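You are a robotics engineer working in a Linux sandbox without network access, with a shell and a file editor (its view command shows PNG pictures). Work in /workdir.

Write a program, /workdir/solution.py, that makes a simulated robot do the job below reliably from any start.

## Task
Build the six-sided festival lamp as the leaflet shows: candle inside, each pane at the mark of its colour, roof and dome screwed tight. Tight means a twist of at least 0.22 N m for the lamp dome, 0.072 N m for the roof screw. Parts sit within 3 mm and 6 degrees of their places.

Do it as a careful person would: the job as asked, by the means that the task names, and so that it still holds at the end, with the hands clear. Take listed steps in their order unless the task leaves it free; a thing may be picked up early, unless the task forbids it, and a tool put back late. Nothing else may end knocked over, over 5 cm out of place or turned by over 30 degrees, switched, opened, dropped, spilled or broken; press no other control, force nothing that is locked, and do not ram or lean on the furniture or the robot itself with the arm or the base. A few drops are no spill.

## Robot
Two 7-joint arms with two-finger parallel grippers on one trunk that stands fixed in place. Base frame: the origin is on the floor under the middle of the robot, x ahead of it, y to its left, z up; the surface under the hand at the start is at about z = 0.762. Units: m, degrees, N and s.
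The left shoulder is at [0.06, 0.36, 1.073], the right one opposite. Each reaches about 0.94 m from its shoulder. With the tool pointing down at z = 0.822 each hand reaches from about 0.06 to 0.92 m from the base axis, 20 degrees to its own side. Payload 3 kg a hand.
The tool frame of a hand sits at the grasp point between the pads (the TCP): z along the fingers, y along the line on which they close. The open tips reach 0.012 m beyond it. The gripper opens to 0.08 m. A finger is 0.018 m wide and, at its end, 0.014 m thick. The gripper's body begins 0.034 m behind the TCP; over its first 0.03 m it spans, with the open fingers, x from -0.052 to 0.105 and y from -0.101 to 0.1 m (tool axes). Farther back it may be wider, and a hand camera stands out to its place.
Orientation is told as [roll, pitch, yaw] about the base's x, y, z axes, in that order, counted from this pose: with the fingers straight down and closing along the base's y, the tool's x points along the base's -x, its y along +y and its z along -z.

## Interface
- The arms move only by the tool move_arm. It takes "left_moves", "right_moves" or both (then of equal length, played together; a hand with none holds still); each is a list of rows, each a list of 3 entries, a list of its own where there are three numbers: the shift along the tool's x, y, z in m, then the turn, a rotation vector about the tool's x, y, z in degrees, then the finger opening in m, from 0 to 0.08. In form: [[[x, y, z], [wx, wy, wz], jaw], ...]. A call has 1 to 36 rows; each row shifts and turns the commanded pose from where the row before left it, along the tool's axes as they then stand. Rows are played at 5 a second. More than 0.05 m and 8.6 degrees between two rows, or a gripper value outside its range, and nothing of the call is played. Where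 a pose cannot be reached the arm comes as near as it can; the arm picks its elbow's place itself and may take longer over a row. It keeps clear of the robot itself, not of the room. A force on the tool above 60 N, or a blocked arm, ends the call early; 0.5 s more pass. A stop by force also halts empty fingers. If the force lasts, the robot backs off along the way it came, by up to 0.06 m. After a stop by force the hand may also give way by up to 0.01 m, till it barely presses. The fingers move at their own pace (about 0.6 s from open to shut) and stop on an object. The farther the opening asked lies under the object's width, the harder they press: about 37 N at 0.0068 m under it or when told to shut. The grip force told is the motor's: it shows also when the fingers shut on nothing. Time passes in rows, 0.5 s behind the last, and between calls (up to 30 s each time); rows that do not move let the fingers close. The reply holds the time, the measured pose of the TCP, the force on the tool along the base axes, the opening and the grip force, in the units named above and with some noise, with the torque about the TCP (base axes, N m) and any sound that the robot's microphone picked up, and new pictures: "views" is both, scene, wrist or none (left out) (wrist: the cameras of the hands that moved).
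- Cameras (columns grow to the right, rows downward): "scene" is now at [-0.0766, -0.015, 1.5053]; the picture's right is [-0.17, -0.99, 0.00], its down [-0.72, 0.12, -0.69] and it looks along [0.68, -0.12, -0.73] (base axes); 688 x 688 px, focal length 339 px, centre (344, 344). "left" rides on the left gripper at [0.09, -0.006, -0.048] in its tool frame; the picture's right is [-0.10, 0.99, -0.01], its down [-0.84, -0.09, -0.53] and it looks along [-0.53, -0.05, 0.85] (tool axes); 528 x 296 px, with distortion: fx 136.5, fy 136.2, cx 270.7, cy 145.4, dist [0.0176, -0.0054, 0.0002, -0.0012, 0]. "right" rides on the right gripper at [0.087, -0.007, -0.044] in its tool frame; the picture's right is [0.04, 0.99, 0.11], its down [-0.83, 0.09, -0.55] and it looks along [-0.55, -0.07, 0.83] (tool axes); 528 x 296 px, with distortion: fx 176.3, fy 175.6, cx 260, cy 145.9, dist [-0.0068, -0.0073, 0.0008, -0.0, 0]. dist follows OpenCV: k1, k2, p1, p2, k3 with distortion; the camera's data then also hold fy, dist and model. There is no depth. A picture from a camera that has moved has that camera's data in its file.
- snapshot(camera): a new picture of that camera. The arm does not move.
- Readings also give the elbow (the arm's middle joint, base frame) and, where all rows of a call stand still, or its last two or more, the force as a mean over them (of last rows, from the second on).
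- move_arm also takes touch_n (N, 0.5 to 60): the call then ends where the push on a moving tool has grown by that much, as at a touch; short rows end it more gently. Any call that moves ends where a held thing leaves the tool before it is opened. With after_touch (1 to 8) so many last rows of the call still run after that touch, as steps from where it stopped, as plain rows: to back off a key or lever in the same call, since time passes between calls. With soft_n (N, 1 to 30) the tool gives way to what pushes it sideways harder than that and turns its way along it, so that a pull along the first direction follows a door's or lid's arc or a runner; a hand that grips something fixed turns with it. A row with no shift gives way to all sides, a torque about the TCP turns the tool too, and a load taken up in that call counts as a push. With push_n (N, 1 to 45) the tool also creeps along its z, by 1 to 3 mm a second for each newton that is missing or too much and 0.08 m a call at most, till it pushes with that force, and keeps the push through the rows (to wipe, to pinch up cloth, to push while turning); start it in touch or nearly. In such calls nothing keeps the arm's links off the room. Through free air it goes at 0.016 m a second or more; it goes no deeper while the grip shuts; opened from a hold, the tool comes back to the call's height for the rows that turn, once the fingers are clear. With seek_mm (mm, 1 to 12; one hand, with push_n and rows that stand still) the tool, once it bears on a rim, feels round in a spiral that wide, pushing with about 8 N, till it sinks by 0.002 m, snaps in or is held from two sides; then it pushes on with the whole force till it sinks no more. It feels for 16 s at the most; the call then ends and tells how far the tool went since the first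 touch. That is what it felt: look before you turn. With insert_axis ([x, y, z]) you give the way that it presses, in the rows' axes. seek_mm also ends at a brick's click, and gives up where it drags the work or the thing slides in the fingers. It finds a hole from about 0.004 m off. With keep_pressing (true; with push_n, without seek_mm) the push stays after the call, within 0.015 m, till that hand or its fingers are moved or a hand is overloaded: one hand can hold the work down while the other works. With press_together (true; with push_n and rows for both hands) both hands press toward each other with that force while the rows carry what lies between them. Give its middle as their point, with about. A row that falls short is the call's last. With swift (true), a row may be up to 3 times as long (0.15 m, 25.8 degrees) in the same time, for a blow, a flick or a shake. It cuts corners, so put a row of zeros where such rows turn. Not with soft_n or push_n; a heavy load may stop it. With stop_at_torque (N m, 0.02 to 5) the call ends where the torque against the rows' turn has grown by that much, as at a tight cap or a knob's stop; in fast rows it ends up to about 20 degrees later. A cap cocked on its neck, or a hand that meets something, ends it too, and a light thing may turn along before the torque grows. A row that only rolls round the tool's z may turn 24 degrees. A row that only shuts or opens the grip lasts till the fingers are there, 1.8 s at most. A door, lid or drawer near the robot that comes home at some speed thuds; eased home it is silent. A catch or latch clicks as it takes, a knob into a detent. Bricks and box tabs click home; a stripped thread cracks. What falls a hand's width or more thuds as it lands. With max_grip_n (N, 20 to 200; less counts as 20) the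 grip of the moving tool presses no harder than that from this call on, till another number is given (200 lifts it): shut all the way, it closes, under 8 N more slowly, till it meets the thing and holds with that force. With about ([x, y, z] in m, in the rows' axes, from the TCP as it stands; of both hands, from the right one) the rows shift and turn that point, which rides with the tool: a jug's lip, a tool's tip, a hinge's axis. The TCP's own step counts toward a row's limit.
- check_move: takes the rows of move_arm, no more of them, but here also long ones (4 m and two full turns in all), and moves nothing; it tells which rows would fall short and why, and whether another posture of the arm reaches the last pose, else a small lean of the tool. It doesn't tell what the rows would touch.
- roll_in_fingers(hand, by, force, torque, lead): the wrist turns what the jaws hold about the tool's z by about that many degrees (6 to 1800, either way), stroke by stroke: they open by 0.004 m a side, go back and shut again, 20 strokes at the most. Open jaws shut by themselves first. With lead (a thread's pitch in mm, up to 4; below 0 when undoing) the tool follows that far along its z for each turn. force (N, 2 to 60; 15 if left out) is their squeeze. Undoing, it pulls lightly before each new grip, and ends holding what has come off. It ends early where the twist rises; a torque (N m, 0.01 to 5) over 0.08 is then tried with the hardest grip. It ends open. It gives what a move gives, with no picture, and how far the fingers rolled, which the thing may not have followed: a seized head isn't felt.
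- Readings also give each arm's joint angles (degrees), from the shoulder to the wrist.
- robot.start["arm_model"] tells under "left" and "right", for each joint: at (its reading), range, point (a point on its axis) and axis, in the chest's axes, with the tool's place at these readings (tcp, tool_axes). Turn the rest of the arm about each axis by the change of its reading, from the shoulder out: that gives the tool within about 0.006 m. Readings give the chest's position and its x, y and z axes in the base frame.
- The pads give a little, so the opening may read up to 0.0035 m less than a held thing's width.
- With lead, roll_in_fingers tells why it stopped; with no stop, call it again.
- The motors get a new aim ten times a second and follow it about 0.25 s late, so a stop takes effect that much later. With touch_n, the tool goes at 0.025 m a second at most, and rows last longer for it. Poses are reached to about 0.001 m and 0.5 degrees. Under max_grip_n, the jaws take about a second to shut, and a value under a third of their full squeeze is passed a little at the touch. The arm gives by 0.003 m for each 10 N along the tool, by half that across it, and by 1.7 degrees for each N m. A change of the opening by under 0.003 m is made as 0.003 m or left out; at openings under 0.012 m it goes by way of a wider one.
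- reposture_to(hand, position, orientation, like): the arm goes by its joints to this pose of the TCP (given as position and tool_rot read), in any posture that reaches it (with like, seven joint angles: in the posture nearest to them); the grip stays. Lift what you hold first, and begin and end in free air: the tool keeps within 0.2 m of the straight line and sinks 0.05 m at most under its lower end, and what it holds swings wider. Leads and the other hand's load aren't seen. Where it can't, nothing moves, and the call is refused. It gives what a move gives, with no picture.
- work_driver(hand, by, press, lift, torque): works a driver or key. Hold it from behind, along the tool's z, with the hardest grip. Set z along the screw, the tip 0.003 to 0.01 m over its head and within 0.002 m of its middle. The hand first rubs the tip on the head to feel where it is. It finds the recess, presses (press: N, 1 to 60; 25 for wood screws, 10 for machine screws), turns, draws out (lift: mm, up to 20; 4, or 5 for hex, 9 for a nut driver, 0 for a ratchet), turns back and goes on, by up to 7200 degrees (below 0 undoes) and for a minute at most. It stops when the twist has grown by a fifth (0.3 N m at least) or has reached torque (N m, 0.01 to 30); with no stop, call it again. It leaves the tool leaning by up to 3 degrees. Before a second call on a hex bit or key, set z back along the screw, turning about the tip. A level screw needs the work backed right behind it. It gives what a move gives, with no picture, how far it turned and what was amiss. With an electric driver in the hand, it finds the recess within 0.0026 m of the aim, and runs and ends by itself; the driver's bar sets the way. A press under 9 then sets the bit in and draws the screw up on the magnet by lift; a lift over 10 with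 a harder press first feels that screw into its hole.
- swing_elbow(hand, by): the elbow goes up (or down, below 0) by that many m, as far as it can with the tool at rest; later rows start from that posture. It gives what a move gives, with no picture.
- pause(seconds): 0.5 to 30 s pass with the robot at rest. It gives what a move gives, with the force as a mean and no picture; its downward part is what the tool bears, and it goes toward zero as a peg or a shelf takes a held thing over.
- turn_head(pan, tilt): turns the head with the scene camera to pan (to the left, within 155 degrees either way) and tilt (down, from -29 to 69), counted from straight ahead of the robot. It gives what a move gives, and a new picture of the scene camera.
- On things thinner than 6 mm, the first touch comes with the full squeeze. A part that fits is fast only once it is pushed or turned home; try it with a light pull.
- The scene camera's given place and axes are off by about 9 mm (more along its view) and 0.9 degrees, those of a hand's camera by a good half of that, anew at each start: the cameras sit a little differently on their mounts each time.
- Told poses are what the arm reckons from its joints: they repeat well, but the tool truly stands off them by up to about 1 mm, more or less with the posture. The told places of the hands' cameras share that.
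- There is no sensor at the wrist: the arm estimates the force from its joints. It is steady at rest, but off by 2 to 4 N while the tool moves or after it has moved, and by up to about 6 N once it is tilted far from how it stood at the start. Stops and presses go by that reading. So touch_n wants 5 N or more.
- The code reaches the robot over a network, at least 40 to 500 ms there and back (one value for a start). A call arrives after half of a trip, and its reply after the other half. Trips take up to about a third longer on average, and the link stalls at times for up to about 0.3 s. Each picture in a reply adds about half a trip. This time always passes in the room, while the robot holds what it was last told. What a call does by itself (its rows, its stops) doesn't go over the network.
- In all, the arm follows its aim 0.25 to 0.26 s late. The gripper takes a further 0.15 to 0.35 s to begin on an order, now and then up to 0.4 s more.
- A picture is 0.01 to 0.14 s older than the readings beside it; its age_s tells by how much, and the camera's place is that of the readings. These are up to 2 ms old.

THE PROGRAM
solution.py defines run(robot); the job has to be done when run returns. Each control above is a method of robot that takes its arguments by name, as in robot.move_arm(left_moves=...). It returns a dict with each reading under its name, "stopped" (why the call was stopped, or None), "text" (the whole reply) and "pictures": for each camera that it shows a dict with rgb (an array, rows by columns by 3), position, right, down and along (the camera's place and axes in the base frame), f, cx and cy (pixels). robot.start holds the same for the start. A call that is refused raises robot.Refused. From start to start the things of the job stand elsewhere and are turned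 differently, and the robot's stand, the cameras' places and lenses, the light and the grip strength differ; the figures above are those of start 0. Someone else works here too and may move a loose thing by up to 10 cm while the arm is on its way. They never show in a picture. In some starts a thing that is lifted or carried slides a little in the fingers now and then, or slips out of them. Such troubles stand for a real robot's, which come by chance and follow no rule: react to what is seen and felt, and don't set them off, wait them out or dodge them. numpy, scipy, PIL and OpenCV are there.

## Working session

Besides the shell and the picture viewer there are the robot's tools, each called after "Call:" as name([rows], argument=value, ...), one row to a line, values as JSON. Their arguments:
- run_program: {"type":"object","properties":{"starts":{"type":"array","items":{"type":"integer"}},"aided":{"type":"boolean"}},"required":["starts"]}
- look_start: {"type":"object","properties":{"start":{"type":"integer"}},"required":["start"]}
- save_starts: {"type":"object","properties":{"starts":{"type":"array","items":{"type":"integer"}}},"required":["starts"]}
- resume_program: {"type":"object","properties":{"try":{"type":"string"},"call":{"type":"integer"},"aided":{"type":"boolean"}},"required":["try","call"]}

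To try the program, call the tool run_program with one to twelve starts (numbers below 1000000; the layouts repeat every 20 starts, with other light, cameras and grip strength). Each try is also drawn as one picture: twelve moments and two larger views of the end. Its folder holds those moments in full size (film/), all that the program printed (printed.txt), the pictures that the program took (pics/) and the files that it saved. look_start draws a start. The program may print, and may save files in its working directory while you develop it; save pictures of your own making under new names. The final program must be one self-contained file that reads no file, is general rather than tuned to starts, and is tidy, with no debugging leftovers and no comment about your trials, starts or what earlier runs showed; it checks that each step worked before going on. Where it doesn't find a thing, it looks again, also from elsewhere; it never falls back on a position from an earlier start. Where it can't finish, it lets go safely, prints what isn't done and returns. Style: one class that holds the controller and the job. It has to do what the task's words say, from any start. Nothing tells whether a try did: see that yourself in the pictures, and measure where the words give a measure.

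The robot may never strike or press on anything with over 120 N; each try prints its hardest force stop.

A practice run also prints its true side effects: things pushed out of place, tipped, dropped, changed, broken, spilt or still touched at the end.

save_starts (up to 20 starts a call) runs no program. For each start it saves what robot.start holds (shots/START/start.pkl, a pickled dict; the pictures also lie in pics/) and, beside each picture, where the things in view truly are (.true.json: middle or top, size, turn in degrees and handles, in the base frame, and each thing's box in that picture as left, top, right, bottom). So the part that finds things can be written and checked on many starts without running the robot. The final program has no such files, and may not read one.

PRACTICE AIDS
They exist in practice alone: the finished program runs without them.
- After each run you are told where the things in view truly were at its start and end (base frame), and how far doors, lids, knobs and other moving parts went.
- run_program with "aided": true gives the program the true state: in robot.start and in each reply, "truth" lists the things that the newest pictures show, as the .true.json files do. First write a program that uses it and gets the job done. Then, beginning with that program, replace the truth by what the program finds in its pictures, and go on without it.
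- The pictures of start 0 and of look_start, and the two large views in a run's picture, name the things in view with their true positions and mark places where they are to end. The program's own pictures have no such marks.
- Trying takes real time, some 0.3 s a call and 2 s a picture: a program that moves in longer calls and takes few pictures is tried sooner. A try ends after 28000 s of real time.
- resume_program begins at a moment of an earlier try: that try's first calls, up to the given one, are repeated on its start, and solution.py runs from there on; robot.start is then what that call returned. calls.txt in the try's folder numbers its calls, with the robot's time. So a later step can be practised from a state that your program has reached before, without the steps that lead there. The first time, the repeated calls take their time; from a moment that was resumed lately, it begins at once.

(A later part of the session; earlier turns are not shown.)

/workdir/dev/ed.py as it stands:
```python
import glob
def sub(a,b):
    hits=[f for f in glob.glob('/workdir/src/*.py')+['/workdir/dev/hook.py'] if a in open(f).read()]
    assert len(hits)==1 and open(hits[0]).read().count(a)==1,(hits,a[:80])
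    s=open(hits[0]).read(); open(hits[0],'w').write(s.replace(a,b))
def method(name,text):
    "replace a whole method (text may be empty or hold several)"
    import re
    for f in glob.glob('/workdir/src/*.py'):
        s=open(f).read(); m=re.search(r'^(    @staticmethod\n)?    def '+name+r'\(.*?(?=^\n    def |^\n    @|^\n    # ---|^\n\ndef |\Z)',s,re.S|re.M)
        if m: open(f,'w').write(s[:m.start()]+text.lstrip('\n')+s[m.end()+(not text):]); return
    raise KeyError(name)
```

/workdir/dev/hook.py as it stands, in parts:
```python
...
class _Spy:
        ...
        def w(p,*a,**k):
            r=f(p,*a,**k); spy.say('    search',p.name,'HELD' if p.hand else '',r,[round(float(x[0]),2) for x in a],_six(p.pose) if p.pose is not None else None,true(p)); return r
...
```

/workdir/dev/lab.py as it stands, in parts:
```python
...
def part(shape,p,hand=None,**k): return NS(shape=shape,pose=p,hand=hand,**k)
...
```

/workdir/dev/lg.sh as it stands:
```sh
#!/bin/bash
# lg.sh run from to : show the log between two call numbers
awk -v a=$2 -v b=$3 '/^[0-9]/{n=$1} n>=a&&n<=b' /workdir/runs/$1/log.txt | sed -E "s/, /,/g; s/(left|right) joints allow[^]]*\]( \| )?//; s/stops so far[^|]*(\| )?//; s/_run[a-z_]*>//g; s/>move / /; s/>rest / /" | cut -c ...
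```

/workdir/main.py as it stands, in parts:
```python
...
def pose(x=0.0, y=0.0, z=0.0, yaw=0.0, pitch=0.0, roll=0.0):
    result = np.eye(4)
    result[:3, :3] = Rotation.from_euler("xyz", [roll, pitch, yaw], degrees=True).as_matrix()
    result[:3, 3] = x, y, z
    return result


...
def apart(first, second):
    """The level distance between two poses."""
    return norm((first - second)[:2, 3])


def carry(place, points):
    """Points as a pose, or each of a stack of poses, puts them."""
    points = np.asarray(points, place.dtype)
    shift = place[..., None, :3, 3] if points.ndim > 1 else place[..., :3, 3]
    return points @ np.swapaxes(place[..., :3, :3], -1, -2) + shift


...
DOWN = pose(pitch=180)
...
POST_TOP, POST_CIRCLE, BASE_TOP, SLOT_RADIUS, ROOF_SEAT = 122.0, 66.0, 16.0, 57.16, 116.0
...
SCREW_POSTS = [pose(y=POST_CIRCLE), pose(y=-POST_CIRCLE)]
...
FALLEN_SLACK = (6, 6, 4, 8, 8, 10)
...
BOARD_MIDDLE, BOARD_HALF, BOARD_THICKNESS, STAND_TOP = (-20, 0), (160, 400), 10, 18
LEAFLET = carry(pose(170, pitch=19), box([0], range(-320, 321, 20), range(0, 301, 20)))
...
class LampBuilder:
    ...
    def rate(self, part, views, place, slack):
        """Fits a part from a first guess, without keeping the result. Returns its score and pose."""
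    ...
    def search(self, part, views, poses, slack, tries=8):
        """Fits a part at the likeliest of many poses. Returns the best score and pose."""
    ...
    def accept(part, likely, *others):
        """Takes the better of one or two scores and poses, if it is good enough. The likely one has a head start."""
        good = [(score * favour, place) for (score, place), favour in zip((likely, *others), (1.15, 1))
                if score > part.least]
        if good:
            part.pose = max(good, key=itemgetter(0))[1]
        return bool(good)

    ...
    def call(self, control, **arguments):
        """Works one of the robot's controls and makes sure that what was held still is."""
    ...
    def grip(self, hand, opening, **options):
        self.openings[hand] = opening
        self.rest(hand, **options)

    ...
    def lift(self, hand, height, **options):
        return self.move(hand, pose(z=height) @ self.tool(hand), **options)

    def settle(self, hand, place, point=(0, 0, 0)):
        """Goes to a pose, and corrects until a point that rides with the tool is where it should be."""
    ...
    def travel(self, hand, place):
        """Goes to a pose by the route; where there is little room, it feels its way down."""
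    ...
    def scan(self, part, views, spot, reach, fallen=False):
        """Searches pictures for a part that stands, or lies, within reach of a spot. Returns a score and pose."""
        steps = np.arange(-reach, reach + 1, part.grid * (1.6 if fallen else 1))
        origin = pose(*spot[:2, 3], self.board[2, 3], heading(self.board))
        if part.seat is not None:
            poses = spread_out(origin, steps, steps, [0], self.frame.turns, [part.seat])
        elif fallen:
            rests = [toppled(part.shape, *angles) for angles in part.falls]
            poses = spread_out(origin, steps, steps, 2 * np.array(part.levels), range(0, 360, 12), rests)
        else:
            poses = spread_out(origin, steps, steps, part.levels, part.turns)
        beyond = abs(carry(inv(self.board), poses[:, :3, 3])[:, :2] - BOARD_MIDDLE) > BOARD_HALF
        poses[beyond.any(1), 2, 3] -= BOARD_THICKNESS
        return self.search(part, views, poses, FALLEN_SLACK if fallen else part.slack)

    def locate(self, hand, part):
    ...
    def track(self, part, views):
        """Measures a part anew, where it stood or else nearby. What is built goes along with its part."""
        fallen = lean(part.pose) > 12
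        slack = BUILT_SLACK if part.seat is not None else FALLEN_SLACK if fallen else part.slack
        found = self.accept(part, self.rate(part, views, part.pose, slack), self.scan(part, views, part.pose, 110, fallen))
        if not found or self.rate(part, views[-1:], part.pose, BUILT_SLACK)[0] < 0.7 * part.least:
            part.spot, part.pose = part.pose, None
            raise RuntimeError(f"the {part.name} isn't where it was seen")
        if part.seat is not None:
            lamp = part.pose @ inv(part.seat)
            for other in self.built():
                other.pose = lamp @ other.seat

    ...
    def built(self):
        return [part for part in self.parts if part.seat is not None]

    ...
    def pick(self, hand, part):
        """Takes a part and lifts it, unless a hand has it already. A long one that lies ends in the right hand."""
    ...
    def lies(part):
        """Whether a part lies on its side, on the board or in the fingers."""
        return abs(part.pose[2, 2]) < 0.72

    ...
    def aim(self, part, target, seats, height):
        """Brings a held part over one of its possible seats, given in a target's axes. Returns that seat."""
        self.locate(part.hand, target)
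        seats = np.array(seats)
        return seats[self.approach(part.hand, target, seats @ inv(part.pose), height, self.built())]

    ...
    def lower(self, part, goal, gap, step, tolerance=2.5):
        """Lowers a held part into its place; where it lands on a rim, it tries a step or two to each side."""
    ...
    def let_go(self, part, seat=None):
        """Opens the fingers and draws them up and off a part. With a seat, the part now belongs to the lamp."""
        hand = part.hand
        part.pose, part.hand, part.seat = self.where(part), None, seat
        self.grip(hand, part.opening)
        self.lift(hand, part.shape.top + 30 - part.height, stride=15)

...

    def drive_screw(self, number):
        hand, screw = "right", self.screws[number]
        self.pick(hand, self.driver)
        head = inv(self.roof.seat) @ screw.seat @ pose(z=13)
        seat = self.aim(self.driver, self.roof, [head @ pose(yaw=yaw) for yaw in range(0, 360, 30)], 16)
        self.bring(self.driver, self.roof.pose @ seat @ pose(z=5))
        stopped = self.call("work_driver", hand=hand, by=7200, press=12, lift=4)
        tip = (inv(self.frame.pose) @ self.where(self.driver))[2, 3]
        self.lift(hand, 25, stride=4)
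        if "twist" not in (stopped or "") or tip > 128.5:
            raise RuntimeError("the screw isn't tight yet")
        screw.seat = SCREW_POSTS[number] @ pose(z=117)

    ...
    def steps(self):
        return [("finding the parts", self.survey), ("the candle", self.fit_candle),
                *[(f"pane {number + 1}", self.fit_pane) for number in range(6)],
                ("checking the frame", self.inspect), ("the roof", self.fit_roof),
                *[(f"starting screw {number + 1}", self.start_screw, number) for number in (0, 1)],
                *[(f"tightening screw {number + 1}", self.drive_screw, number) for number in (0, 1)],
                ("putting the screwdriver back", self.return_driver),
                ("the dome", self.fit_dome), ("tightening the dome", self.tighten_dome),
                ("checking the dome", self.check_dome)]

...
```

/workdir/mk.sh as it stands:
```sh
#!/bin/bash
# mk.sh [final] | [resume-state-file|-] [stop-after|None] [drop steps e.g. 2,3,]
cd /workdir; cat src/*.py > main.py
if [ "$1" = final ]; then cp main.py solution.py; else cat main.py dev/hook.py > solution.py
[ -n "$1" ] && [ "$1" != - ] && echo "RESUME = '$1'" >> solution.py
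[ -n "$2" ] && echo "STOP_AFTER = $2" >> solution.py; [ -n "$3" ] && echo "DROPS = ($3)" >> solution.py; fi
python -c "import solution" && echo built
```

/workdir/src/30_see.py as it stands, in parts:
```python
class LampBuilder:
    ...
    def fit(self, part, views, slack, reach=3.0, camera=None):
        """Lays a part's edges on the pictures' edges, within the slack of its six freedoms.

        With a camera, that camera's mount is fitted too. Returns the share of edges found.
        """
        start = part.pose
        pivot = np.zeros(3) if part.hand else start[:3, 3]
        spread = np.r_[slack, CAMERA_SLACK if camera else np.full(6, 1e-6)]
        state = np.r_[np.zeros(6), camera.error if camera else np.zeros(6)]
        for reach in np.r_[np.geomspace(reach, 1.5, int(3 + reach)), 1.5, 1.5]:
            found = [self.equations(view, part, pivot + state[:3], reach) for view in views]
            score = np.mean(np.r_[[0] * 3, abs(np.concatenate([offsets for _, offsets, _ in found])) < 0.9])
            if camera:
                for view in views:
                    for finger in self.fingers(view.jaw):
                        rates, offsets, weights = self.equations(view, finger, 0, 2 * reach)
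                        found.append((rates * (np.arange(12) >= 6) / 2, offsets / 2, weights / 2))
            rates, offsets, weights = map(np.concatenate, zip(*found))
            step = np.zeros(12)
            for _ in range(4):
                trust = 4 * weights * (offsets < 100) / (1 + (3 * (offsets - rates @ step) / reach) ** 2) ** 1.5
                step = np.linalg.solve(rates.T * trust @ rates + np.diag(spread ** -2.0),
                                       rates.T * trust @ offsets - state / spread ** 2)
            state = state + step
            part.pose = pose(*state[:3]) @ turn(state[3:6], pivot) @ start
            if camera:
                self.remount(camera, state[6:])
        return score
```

```bash
cd /workdir && dev/lg.sh 032_start15 317 425 170 | grep -v "travel \[" | sed -E 's/ F \[[^]]*\] Mz [-0-9.]*//; s/[a-z_>]*picture //' | awk '!/ check /|| c++<3'
```

```text
319 t650 r [349.1,-139.5,843.5] [-0.2,0.1,0.1] w17.9 PIC 
321 t654 r [359.9,-126.4,822.5] [0.0,-0.2,80.0] w17.9 PIC 
323 t658 r [350.2,-114.0,842.6] [-0.2,0.0,159.8] w17.9 PIC 
    search screw  True [0.39,0.5] [365.8,-125.9,726.3,73.8,1.3,108.2] err [-0.2,1.1,0.2] yaw 33.6 lean 73.8/74
326 t664 r [385.9,-138.7,846.3] [-0.2,2.5,158.6] w17.9 PIC 
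329 t672 r [379.9,-119.8,780.6] [1.5,2.4,-161.9] w17.9 PIC 
    search screw  True [0.57,0.62] [364.4,-126.1,725.7,80.0,2.1,111.9] err [-1.7,1.3,-1.2] yaw 30.3 lean 80.0/74
330 t674 r pick>take_fallen>take>settle [384.3,-116.2,772.2] [2.1,-4.0,-158.3] w17.9  
331 t675 r pick>take_fallen>take>settle [383.3,-116.7,771.3] [2.0,-3.9,-158.3] w17.9  
332 t679 r start_screw>pick>take_fallen>take [381.4,-118.7,738.5] [2.0,-3.9,-158.3] w17.9  stopped in row 16 (right hand): TOUCH
333 t680 r take_fallen>take>lift>lift [381.4,-118.6,739.9] [2.0,-3.9,-158.3] w17.9  
334 t682 r pick>take_fallen>take>grip [381.4,-118.7,739.8] [2.0,-3.9,-158.3] w8.0  
335 t684 r start_screw>pick>lift>lift [382.2,-118.8,814.7] [2.0,-3.8,-158.3] w8.0  
336 check right hand would fall short: row 5,6,7,8 (row 5: joint 6 at its end (1 is at the shoulder); short by 0.01 m and 7.0 degrees; another posture of the
340 t696 r [455.2,-47.9,891.7] [68.7,48.1,-39.4] w8.0 PIC 
342 t700 r [479.5,-43.8,889.4] [1.0,75.6,-112.5] w8.0 PIC 
    search screw HELD True [0.42,0.35] [-18.2,0.5,14.3,-103.8,-0.1,-90.5] err [0.7,1.6,-2.3] yaw 5.6 lean 1.0/6
    search roof  True [0.71,0.71] [476.0,31.9,840.5,0.0,0.0,6.4] err [-1.0,0.9,-0.0] yaw 0.4 lean 0.0/0
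343 t702 r stand_screw>lower>bring>settle [478.9,-42.3,874.7] [-3.2,76.3,-116.6] w8.0  
344 t703 r stand_screw>lower>bring>settle [479.0,-42.3,874.9] [-3.1,76.2,-116.5] w8.0  
345 t704 r stand_screw>lower>bring>settle [480.0,-42.4,876.1] [-3.1,76.2,-116.5] w8.0  
346 t704 r stand_screw>lower>bring>settle [479.9,-42.4,876.0] [-3.1,76.2,-116.5] w8.0  
347 t707 r stand_screw>lower>lift>lift [479.1,-42.6,863.8] [-3.2,76.3,-116.6] w8.0  
348 t708 r start_screw>let_go>grip [479.0,-42.6,863.0] [-3.2,76.3,-116.6] w17.9  
349 t709 r start_screw>let_go>lift>lift [478.6,-42.3,887.0] [-3.2,76.3,-116.6] w17.9  
352 t716 r [467.3,-45.2,895.5] [0.3,0.1,-13.6] w17.9 PIC 
354 t719 r [483.1,-34.7,879.4] [-0.2,0.5,-53.2] w17.9 PIC 
    search screw  True [0.35,0.46] [597.4,-128.9,734.5,0.0,0.0,5.8] err [114.4,-93.9,-112.0] yaw 38.8 lean 0.0/0
357 t725 r [586.6,-110.7,846.4] [-0.2,-0.3,10.7] w17.9 PIC 
361 t739 r [602.4,-122.6,770.9] [0.0,-0.3,50.6] w17.9 PIC 
    search screw  True [0.2,0.4] [674.1,-71.1,724.4,-0.0,-0.0,5.8] 
!!! Trouble with starting screw 2: the screw isn't where it was seen
363 t744 r [676.6,-83.5,1002.3] [0.0,0.3,0.4] w17.9 PIC 
365 t749 r [687.1,-71.3,1002.8] [-0.1,0.1,79.8] w17.9 PIC 
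367 t753 r [676.5,-58.4,1002.6] [-0.1,0.3,159.9] w17.9 PIC 
369 t763 r [716.9,-75.5,999.1] [0.4,0.0,0.3] w17.9 PIC 
371 t767 r [701.1,-36.9,998.9] [0.0,0.1,79.9] w17.9 PIC 
373 t771 r [659.6,-45.9,999.1] [0.3,-0.1,159.9] w17.9 PIC 
    search screw  True [0.43,0.58] [686.8,-72.3,737.5,77.2,0.0,-162.1] 
376 t780 r [662.1,-60.0,1006.0] [-0.7,-0.7,-31.9] w17.9 PIC 
380 t795 r [680.6,-52.3,790.0] [0.0,-0.9,-72.2] w17.9 PIC 
    search screw  True [0.1,0.39] [637.1,-110.3,717.5,73.6,0.6,-86.7] 
383 t804 r [622.4,-133.3,966.0] [1.8,1.2,43.1] w17.9 PIC 
387 t819 r [622.2,-108.8,773.3] [0.6,2.5,3.7] w17.9 PIC 
    search screw  True [0.14,0.55] [727.7,-75.2,733.2,77.5,0.2,-160.5] 
390 t826 r [701.4,-63.8,1000.3] [-0.6,-1.1,-30.6] w17.9 PIC 
394 t843 r [722.0,-56.3,789.0] [0.1,-1.1,-70.7] w17.9 PIC 
    search screw  True [0.2,0.4] [644.7,-143.2,739.1,70.1,0.5,-99.4] 
397 t852 r [630.4,-161.4,959.5] [4.0,4.1,30.8] w17.9 PIC 
401 t865 r [631.9,-140.3,794.5] [0.6,6.1,-9.1] w17.9 PIC 
    search screw  True [0.08,0.48] [741.8,-70.2,734.1,80.4,-0.3,15.9] 
!!! Trouble with starting screw 2: the screw doesn't stay where it was seen
404 t875 r [766.5,-87.1,1031.8] [-3.0,-3.1,145.6] w17.9 PIC 
408 t892 r [750.0,-91.4,789.2] [-0.3,-4.4,106.3] w17.9 PIC 
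    search screw  True [0.11,0.47] [791.3,-53.0,737.1,73.9,-0.1,-126.4] 
!!! Trouble with starting screw 2: the screw isn't where it was seen
410 t900 r [784.8,-68.9,1003.4] [0.0,-0.1,-0.2] w17.9 PIC 
412 t904 r [775.9,-64.9,1032.2] [0.0,-0.1,80.0] w17.9 PIC 
414 t908 r [770.1,-51.0,1032.2] [0.0,0.0,160.1] w17.9 PIC 
    search screw  True [0.43,0.51] [780.7,-66.8,736.8,75.3,-0.1,-138.8] 
417 t920 r [768.2,-48.1,1036.1] [-0.4,0.4,-88.8] w17.9 PIC 
421 t937 r [769.5,-55.0,788.0] [-0.1,0.8,-49.1] w17.9 PIC 
    search screw  True [0.13,0.51] [863.6,-79.2,736.5,75.8,0.0,-17.8] 
422 check right hand would fall short: row 4 (row 4: the arm is stretched; short by 0.137 m and 0.0 degrees; no clear posture reaches the last pose from here)
!!! Trouble with starting screw 2: the right hand doesn't reach
423 check right hand would fall short: row 4 (row 4: the arm is stretched; short by 0.137 m and 0.0 degrees; no clear posture reaches the last pose from here)
!!! Trouble with starting screw 2: the right hand doesn't reach
!!! Trouble with starting screw 2: the right hand doesn't reach
!!! Not done: starting screw 2
!!! sim 949s real 245s
```

```bash
cd /workdir/dev && cat > e.py <<'E'
from ed import *
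sub("score = np.mean(np.r_[[0] * 3, ","score = np.mean(np.r_[[0] * 8, ")
sub('''        beyond = abs(carry(inv(self.board), poses[:, :3, 3])[:, :2] - BOARD_MIDDLE) > BOARD_HALF
        poses[beyond.any(1), 2, 3] -= BOARD_THICKNESS
        return self.search(part, views, poses, FALLEN_SLACK if fallen else part.slack)
''','''        spots = carry(inv(self.board), poses[:, :3, 3])[:, :2]
        poses[(abs(spots - BOARD_MIDDLE) > BOARD_HALF).any(1), 2, 3] -= BOARD_THICKNESS
        before_leaflet = spots[:, 0] < max(LEAFLET[0, 0], spots[:, 0].min() + 10)
        return self.search(part, views, poses[before_leaflet], FALLEN_SLACK if fallen else part.slack)
''')
sub('''        found = self.accept(part, self.rate(part, views, part.pose, slack), self.scan(part, views, part.pose, 110, fallen))
''','''        score, place = self.scan(part, views, part.pose, 110, fallen)
        score -= 0.1 * (apart(place, part.pose) > 10)
        found = self.accept(part, self.rate(part, views, part.pose, slack), (score, place))
''')
method("stand_screw","")
method("start_screw",'''
    def stand_screw(self, screw):
        """Stands a held screw in a free hole of the roof; one that lay on its side goes in from the front right.

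        Returns its pose in the roof's axes.
        """
        free = [post for post in SCREW_POSTS if all(apart(post, part.seat) > 1 for part in self.built())]
        post, yaws = (free[-1], (140, 150, 165, 180)) if self.lies(screw) else (free[0], range(0, 360, 30))
        hole = inv(self.roof.seat) @ post @ pose(z=POST_TOP - 1)
        seat = self.aim(screw, self.roof, [hole @ pose(yaw=yaw) for yaw in yaws], 22)
        self.lower(screw, self.roof.pose @ seat, 9, 0.8)
        self.let_go(screw)
        return seat

    def start_screw(self, screw):
        """Gives a screw its first turn with the fingers, and tries it with a light pull."""
        hand = "right"
        self.pick(hand, screw)
        seat = self.stand_screw(screw)
        goal = self.roof.pose @ seat
        grasp = pose(*carry(goal, (0, 0, 21)), 45) @ DOWN
        self.travel(hand, pose(z=24) @ grasp)
        self.settle(hand, grasp)
        self.call("roll_in_fingers", hand=hand, by=360, force=15, lead=0.8)
        self.grip(hand, 0, max_grip_n=screw.force)
        screw.pose, screw.hand = inv(grasp) @ goal, hand
        if not self.lift(hand, 3, stride=0.5, touch_n=4):
            self.lift(hand, 20, stride=5)
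            raise RuntimeError("the screw's thread didn't take")
        self.let_go(screw, self.roof.seat @ seat)
''')
sub('''    def drive_screw(self, number):
        hand, screw = "right", self.screws[number]
''','''    def drive_screw(self, screw):
        hand = "right"
''')
sub('''                *[(f"starting screw {number + 1}", self.start_screw, number) for number in (0, 1)],
                *[(f"tightening screw {number + 1}", self.drive_screw, number) for number in (0, 1)],
''','''                *[(f"{verb} screw {number}", step, screw)
                  for verb, step in (("starting", self.start_screw), ("tightening", self.drive_screw))
                  for number, screw in enumerate(self.screws, 1)],
''')
E
python e.py; cd ..; ./mk.sh /workdir/runs/031_start15/state11.pkl 12
```

```text
built
```

Call:
resume_program(try="031_start15", call=317, aided=true)

```text
start 15: the program ran to its end; ended at 782 s after 49 calls; force stops 0; side effects: none; picture: runs/033_start15/film.png
truly, at the start (base frame, m): blue mosaic pane middle [0.517, 0.327, 0.777], turned -163.0 degrees; red mosaic pane middle [0.421, 0.196, 0.777], turned -86.0 degrees; yellow mosaic pane middle [0.35, 0.189, 0.777], turned -147.0 degrees; blue mosaic pane middle [0.354, 0.308, 0.777], turned 173.0 degrees; red mosaic pane middle [0.501, 0.212, 0.777], turned 151.0 degrees; yellow mosaic pane middle [0.428, 0.318, 0.777], turned 167.0 degrees; battery candle middle [0.422, -0.116, 0.773], turned 170.0 degrees; lamp roof middle [0.376, -0.301, 0.743], turned 64.0 degrees; roof screw middle [0.348, -0.142, 0.74], turned -84.0 degrees; lamp dome middle [0.576, -0.162, 0.76], turned 55.0 degrees; electric cross screwdriver middle [0.574, -0.297, 0.884],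 turned -84.0 degrees; way bar (green end pushed in: it drives in; red: o middle [0.569, -0.297, 0.833], slid to 0.005 (shut -0.005, open 0.005); tool block middle [0.575, -0.296, 0.76], turned -84.0 degrees; festival lamp leaflet middle [0.743, 0.153, 0.844], turned -83.0 degrees; lamp frame middle [0.477, 0.031, 0.786], turned -84.0 degrees; lamp board middle [0.457, 0.029, 0.729], turned -84.0 degrees
truly, at the end (base frame, m): red mosaic pane middle [0.452, -0.021, 0.793], turned -24.0 degrees; yellow mosaic pane middle [0.51, -0.016, 0.793], turned -144.0 degrees; blue mosaic pane middle [0.419, 0.024, 0.793], turned 96.0 degrees; red mosaic pane middle [0.5, 0.083, 0.793], turned 156.0 degrees; yellow mosaic pane middle [0.442, 0.077, 0.793], turned 35.0 degrees; lamp roof middle [0.476, 0.031, 0.859], turned -85.0 degrees; lamp dome middle [0.576, -0.162, 0.76], turned 55.0 degrees; electric cross screwdriver middle [0.574, -0.297, 0.884], turned -84.0 degrees; way bar (green end pushed in: it drives in; red: o middle [0.569, -0.297, 0.833], slid to 0.005 (shut -0.005, open 0.005)
truly, parts that move: way bar (green end pushed in: it drives in; red: o slides from -5 (shut) to 5 (open) mm: 5 at the start, 5 to 5 on the way, 5 at the end; electric cross screwdriver shaft turns from 0 (shut) to 360 (open) degrees: -0 at the start, -0 to -0 on the way, -0 at the end
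[366] The lamp is built.
[366] sim 782s real 158s
```

```bash
cd /workdir && cat > dev/sh.sh <<'E'
#!/bin/bash
# short log
/workdir/dev/lg.sh $1 $2 $3 ${4:-200} | grep -v "travel \[.*w[0-9.]* *$" | sed -E 's/ Mz [-0-9.]*//; s/[a-z_>]*picture (.*) F \[[^]]*\]/\1/; s/ [a-z_]*>[a-z_]*>([a-z_]*>[a-z_]*) / \1 /; s/stopped in row ([0-9]*) \([a-z ]*\):/r\1/' | awk '!/ check /|| c++<3'
E
chmod +x dev/sh.sh; dev/sh.sh 033_start15 317 366
```

```text
319 t650 r [349.1,-139.5,843.5] [-0.2,0.1,0.1] w17.9 PIC 
321 t654 r [360.1,-126.8,822.3] [0.1,-0.2,80.0] w17.9 PIC 
323 t658 r [349.6,-113.5,843.1] [0.0,0.1,159.9] w17.9 PIC 
325 t667 r [402.9,-133.5,849.1] [-0.1,0.1,0.4] w17.9 PIC 
327 t671 r [385.9,-94.2,848.8] [-0.2,0.1,79.8] w17.9 PIC 
329 t676 r [346.3,-104.5,849.2] [-0.1,-0.1,160.1] w17.9 PIC 
    search screw  True [0.3,0.51] [365.4,-126.7,726.1,76.3,-1.3,118.1] err [-0.9,1.3,-0.4] yaw -36.5 lean 76.3/74
332 t680 r [391.3,-137.2,843.6] [-0.9,-0.9,168.3] w17.9 PIC 
335 t688 r [382.0,-118.4,780.3] [-1.6,-0.2,-152.1] w17.9 PIC 
    search screw  True [0.41,0.46] [365.4,-126.6,726.6,80.7,-1.7,114.6] err [-0.8,1.0,-0.3] yaw -34.8 lean 80.7/74
336 t691 r take>settle [385.9,-119.5,773.0] [-1.7,-4.8,-155.2] F [-0.1,0.0,1.9] w17.9  
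337 t692 r take>settle [386.6,-118.6,772.5] [-1.7,-4.8,-155.2] F [0.6,-0.4,1.2] w17.9  
338 t693 r take>settle [385.6,-118.7,772.6] [-1.7,-4.8,-155.2] F [-0.4,-0.4,2.1] w17.9  
339 t698 r take_fallen>take [382.9,-118.7,738.6] [-1.7,-4.8,-155.2] F [-0.1,-1.3,1.8] w17.9  r18 TOUCH
340 t698 r lift>lift [383.2,-118.9,739.7] [-1.7,-4.8,-155.2] F [0.4,-1.8,2.0] w17.9  
341 t700 r take>grip [383.2,-118.9,739.7] [-1.7,-4.8,-155.2] F [0.4,-1.7,2.0] w8.0  
342 t702 r lift>lift [382.7,-120.0,814.2] [-1.7,-4.8,-155.2] F [-0.1,-0.5,0.6] w8.0  
343 check right hand would fall short: row 7,8 (row 7: joint 2,5 at its end (1 is at the shoulder); short by 0.01 m and 8.0 degrees; another posture of the ar
344 check right hand would fall short: row 8 (row 8: joint 2,5 at its end (1 is at the shoulder); short by 0.022 m and 1.0 degrees; another posture of the arm 
348 t715 r [459.7,-54.2,892.8] [68.6,48.0,-24.5] w8.0 PIC 
351 t724 r [482.4,-42.0,888.6] [1.2,76.2,-97.3] w8.0 PIC 
    search screw HELD True [0.32,0.46] [-17.9,-0.5,12.7,-106.1,0.1,-89.6] err [-0.8,-0.2,0.7] yaw 16.5 lean 2.3/7
    search roof  True [0.68,0.69] [475.9,32.0,840.7,-0.0,0.0,6.5] err [-1.1,1.0,0.2] yaw 0.5 lean 0.0/0
352 t726 r bring>settle [482.9,-41.1,875.6] [-0.6,73.9,-99.1] F [0.0,0.9,0.8] w8.0  
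353 t729 r lift>lift [482.7,-41.7,866.6] [-0.3,74.0,-98.7] F [-0.2,0.9,0.3] w8.0  r9 TOUCH
354 t730 r let_go>grip [482.6,-41.7,866.6] [-0.4,74.0,-98.8] F [-0.2,1.0,0.3] w17.9  
355 t731 r lift>lift [482.7,-40.9,890.3] [-0.4,73.9,-98.9] F [-0.1,0.0,0.2] w17.9  
357 t739 r start_screw>settle [483.7,-33.0,867.3] [0.0,-0.3,45.3] F [0.7,-0.1,1.3] w17.9  
358 t740 r start_screw>settle [483.5,-33.0,866.6] [0.0,-0.3,45.3] F [-0.7,-0.8,0.4] w17.9  
359 t741 r start_screw>settle [483.2,-34.4,866.7] [0.0,-0.3,45.3] F [-0.2,-0.2,1.3] w17.9  
360 t742 r start_screw>settle [483.3,-33.2,866.8] [0.0,-0.3,45.3] F [0.1,-0.8,1.5] w17.9  
361 t771 r start_screw [482.7,-34.1,866.1] [0.0,-0.1,44.9] F [1.1,-1.3,0.9] w16.0  fingers rolled: 360.0 | strokes: 4
362 t772 r start_screw>grip [482.7,-34.1,866.1] [0.0,-0.1,44.9] F [0.8,-1.4,0.8] w8.0  
363 t774 r start_screw>lift>lift [482.7,-34.1,866.1] [0.0,-0.1,44.9] F [0.4,-1.7,0.8] w8.0  r6 TOUCH
364 t776 r start_screw>let_go>grip [482.7,-34.1,866.1] [0.0,-0.1,44.9] F [0.9,-1.4,0.8] w17.9  
365 t777 r lift>lift [483.0,-34.0,889.8] [0.0,-0.1,44.9] F [1.5,-0.4,-0.1] w17.9  
!!! The lamp is built.
!!! sim 782s real 158s
```

```bash
cd /workdir && ./mk.sh && tail -2 solution.py
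```

```text
built
    finally:
        _pk.dump(spy.rec,open('rec.pkl','wb')); print(f"sim {b.reply['t']:.0f}s real {_time.time()-t0:.0f}s")
```

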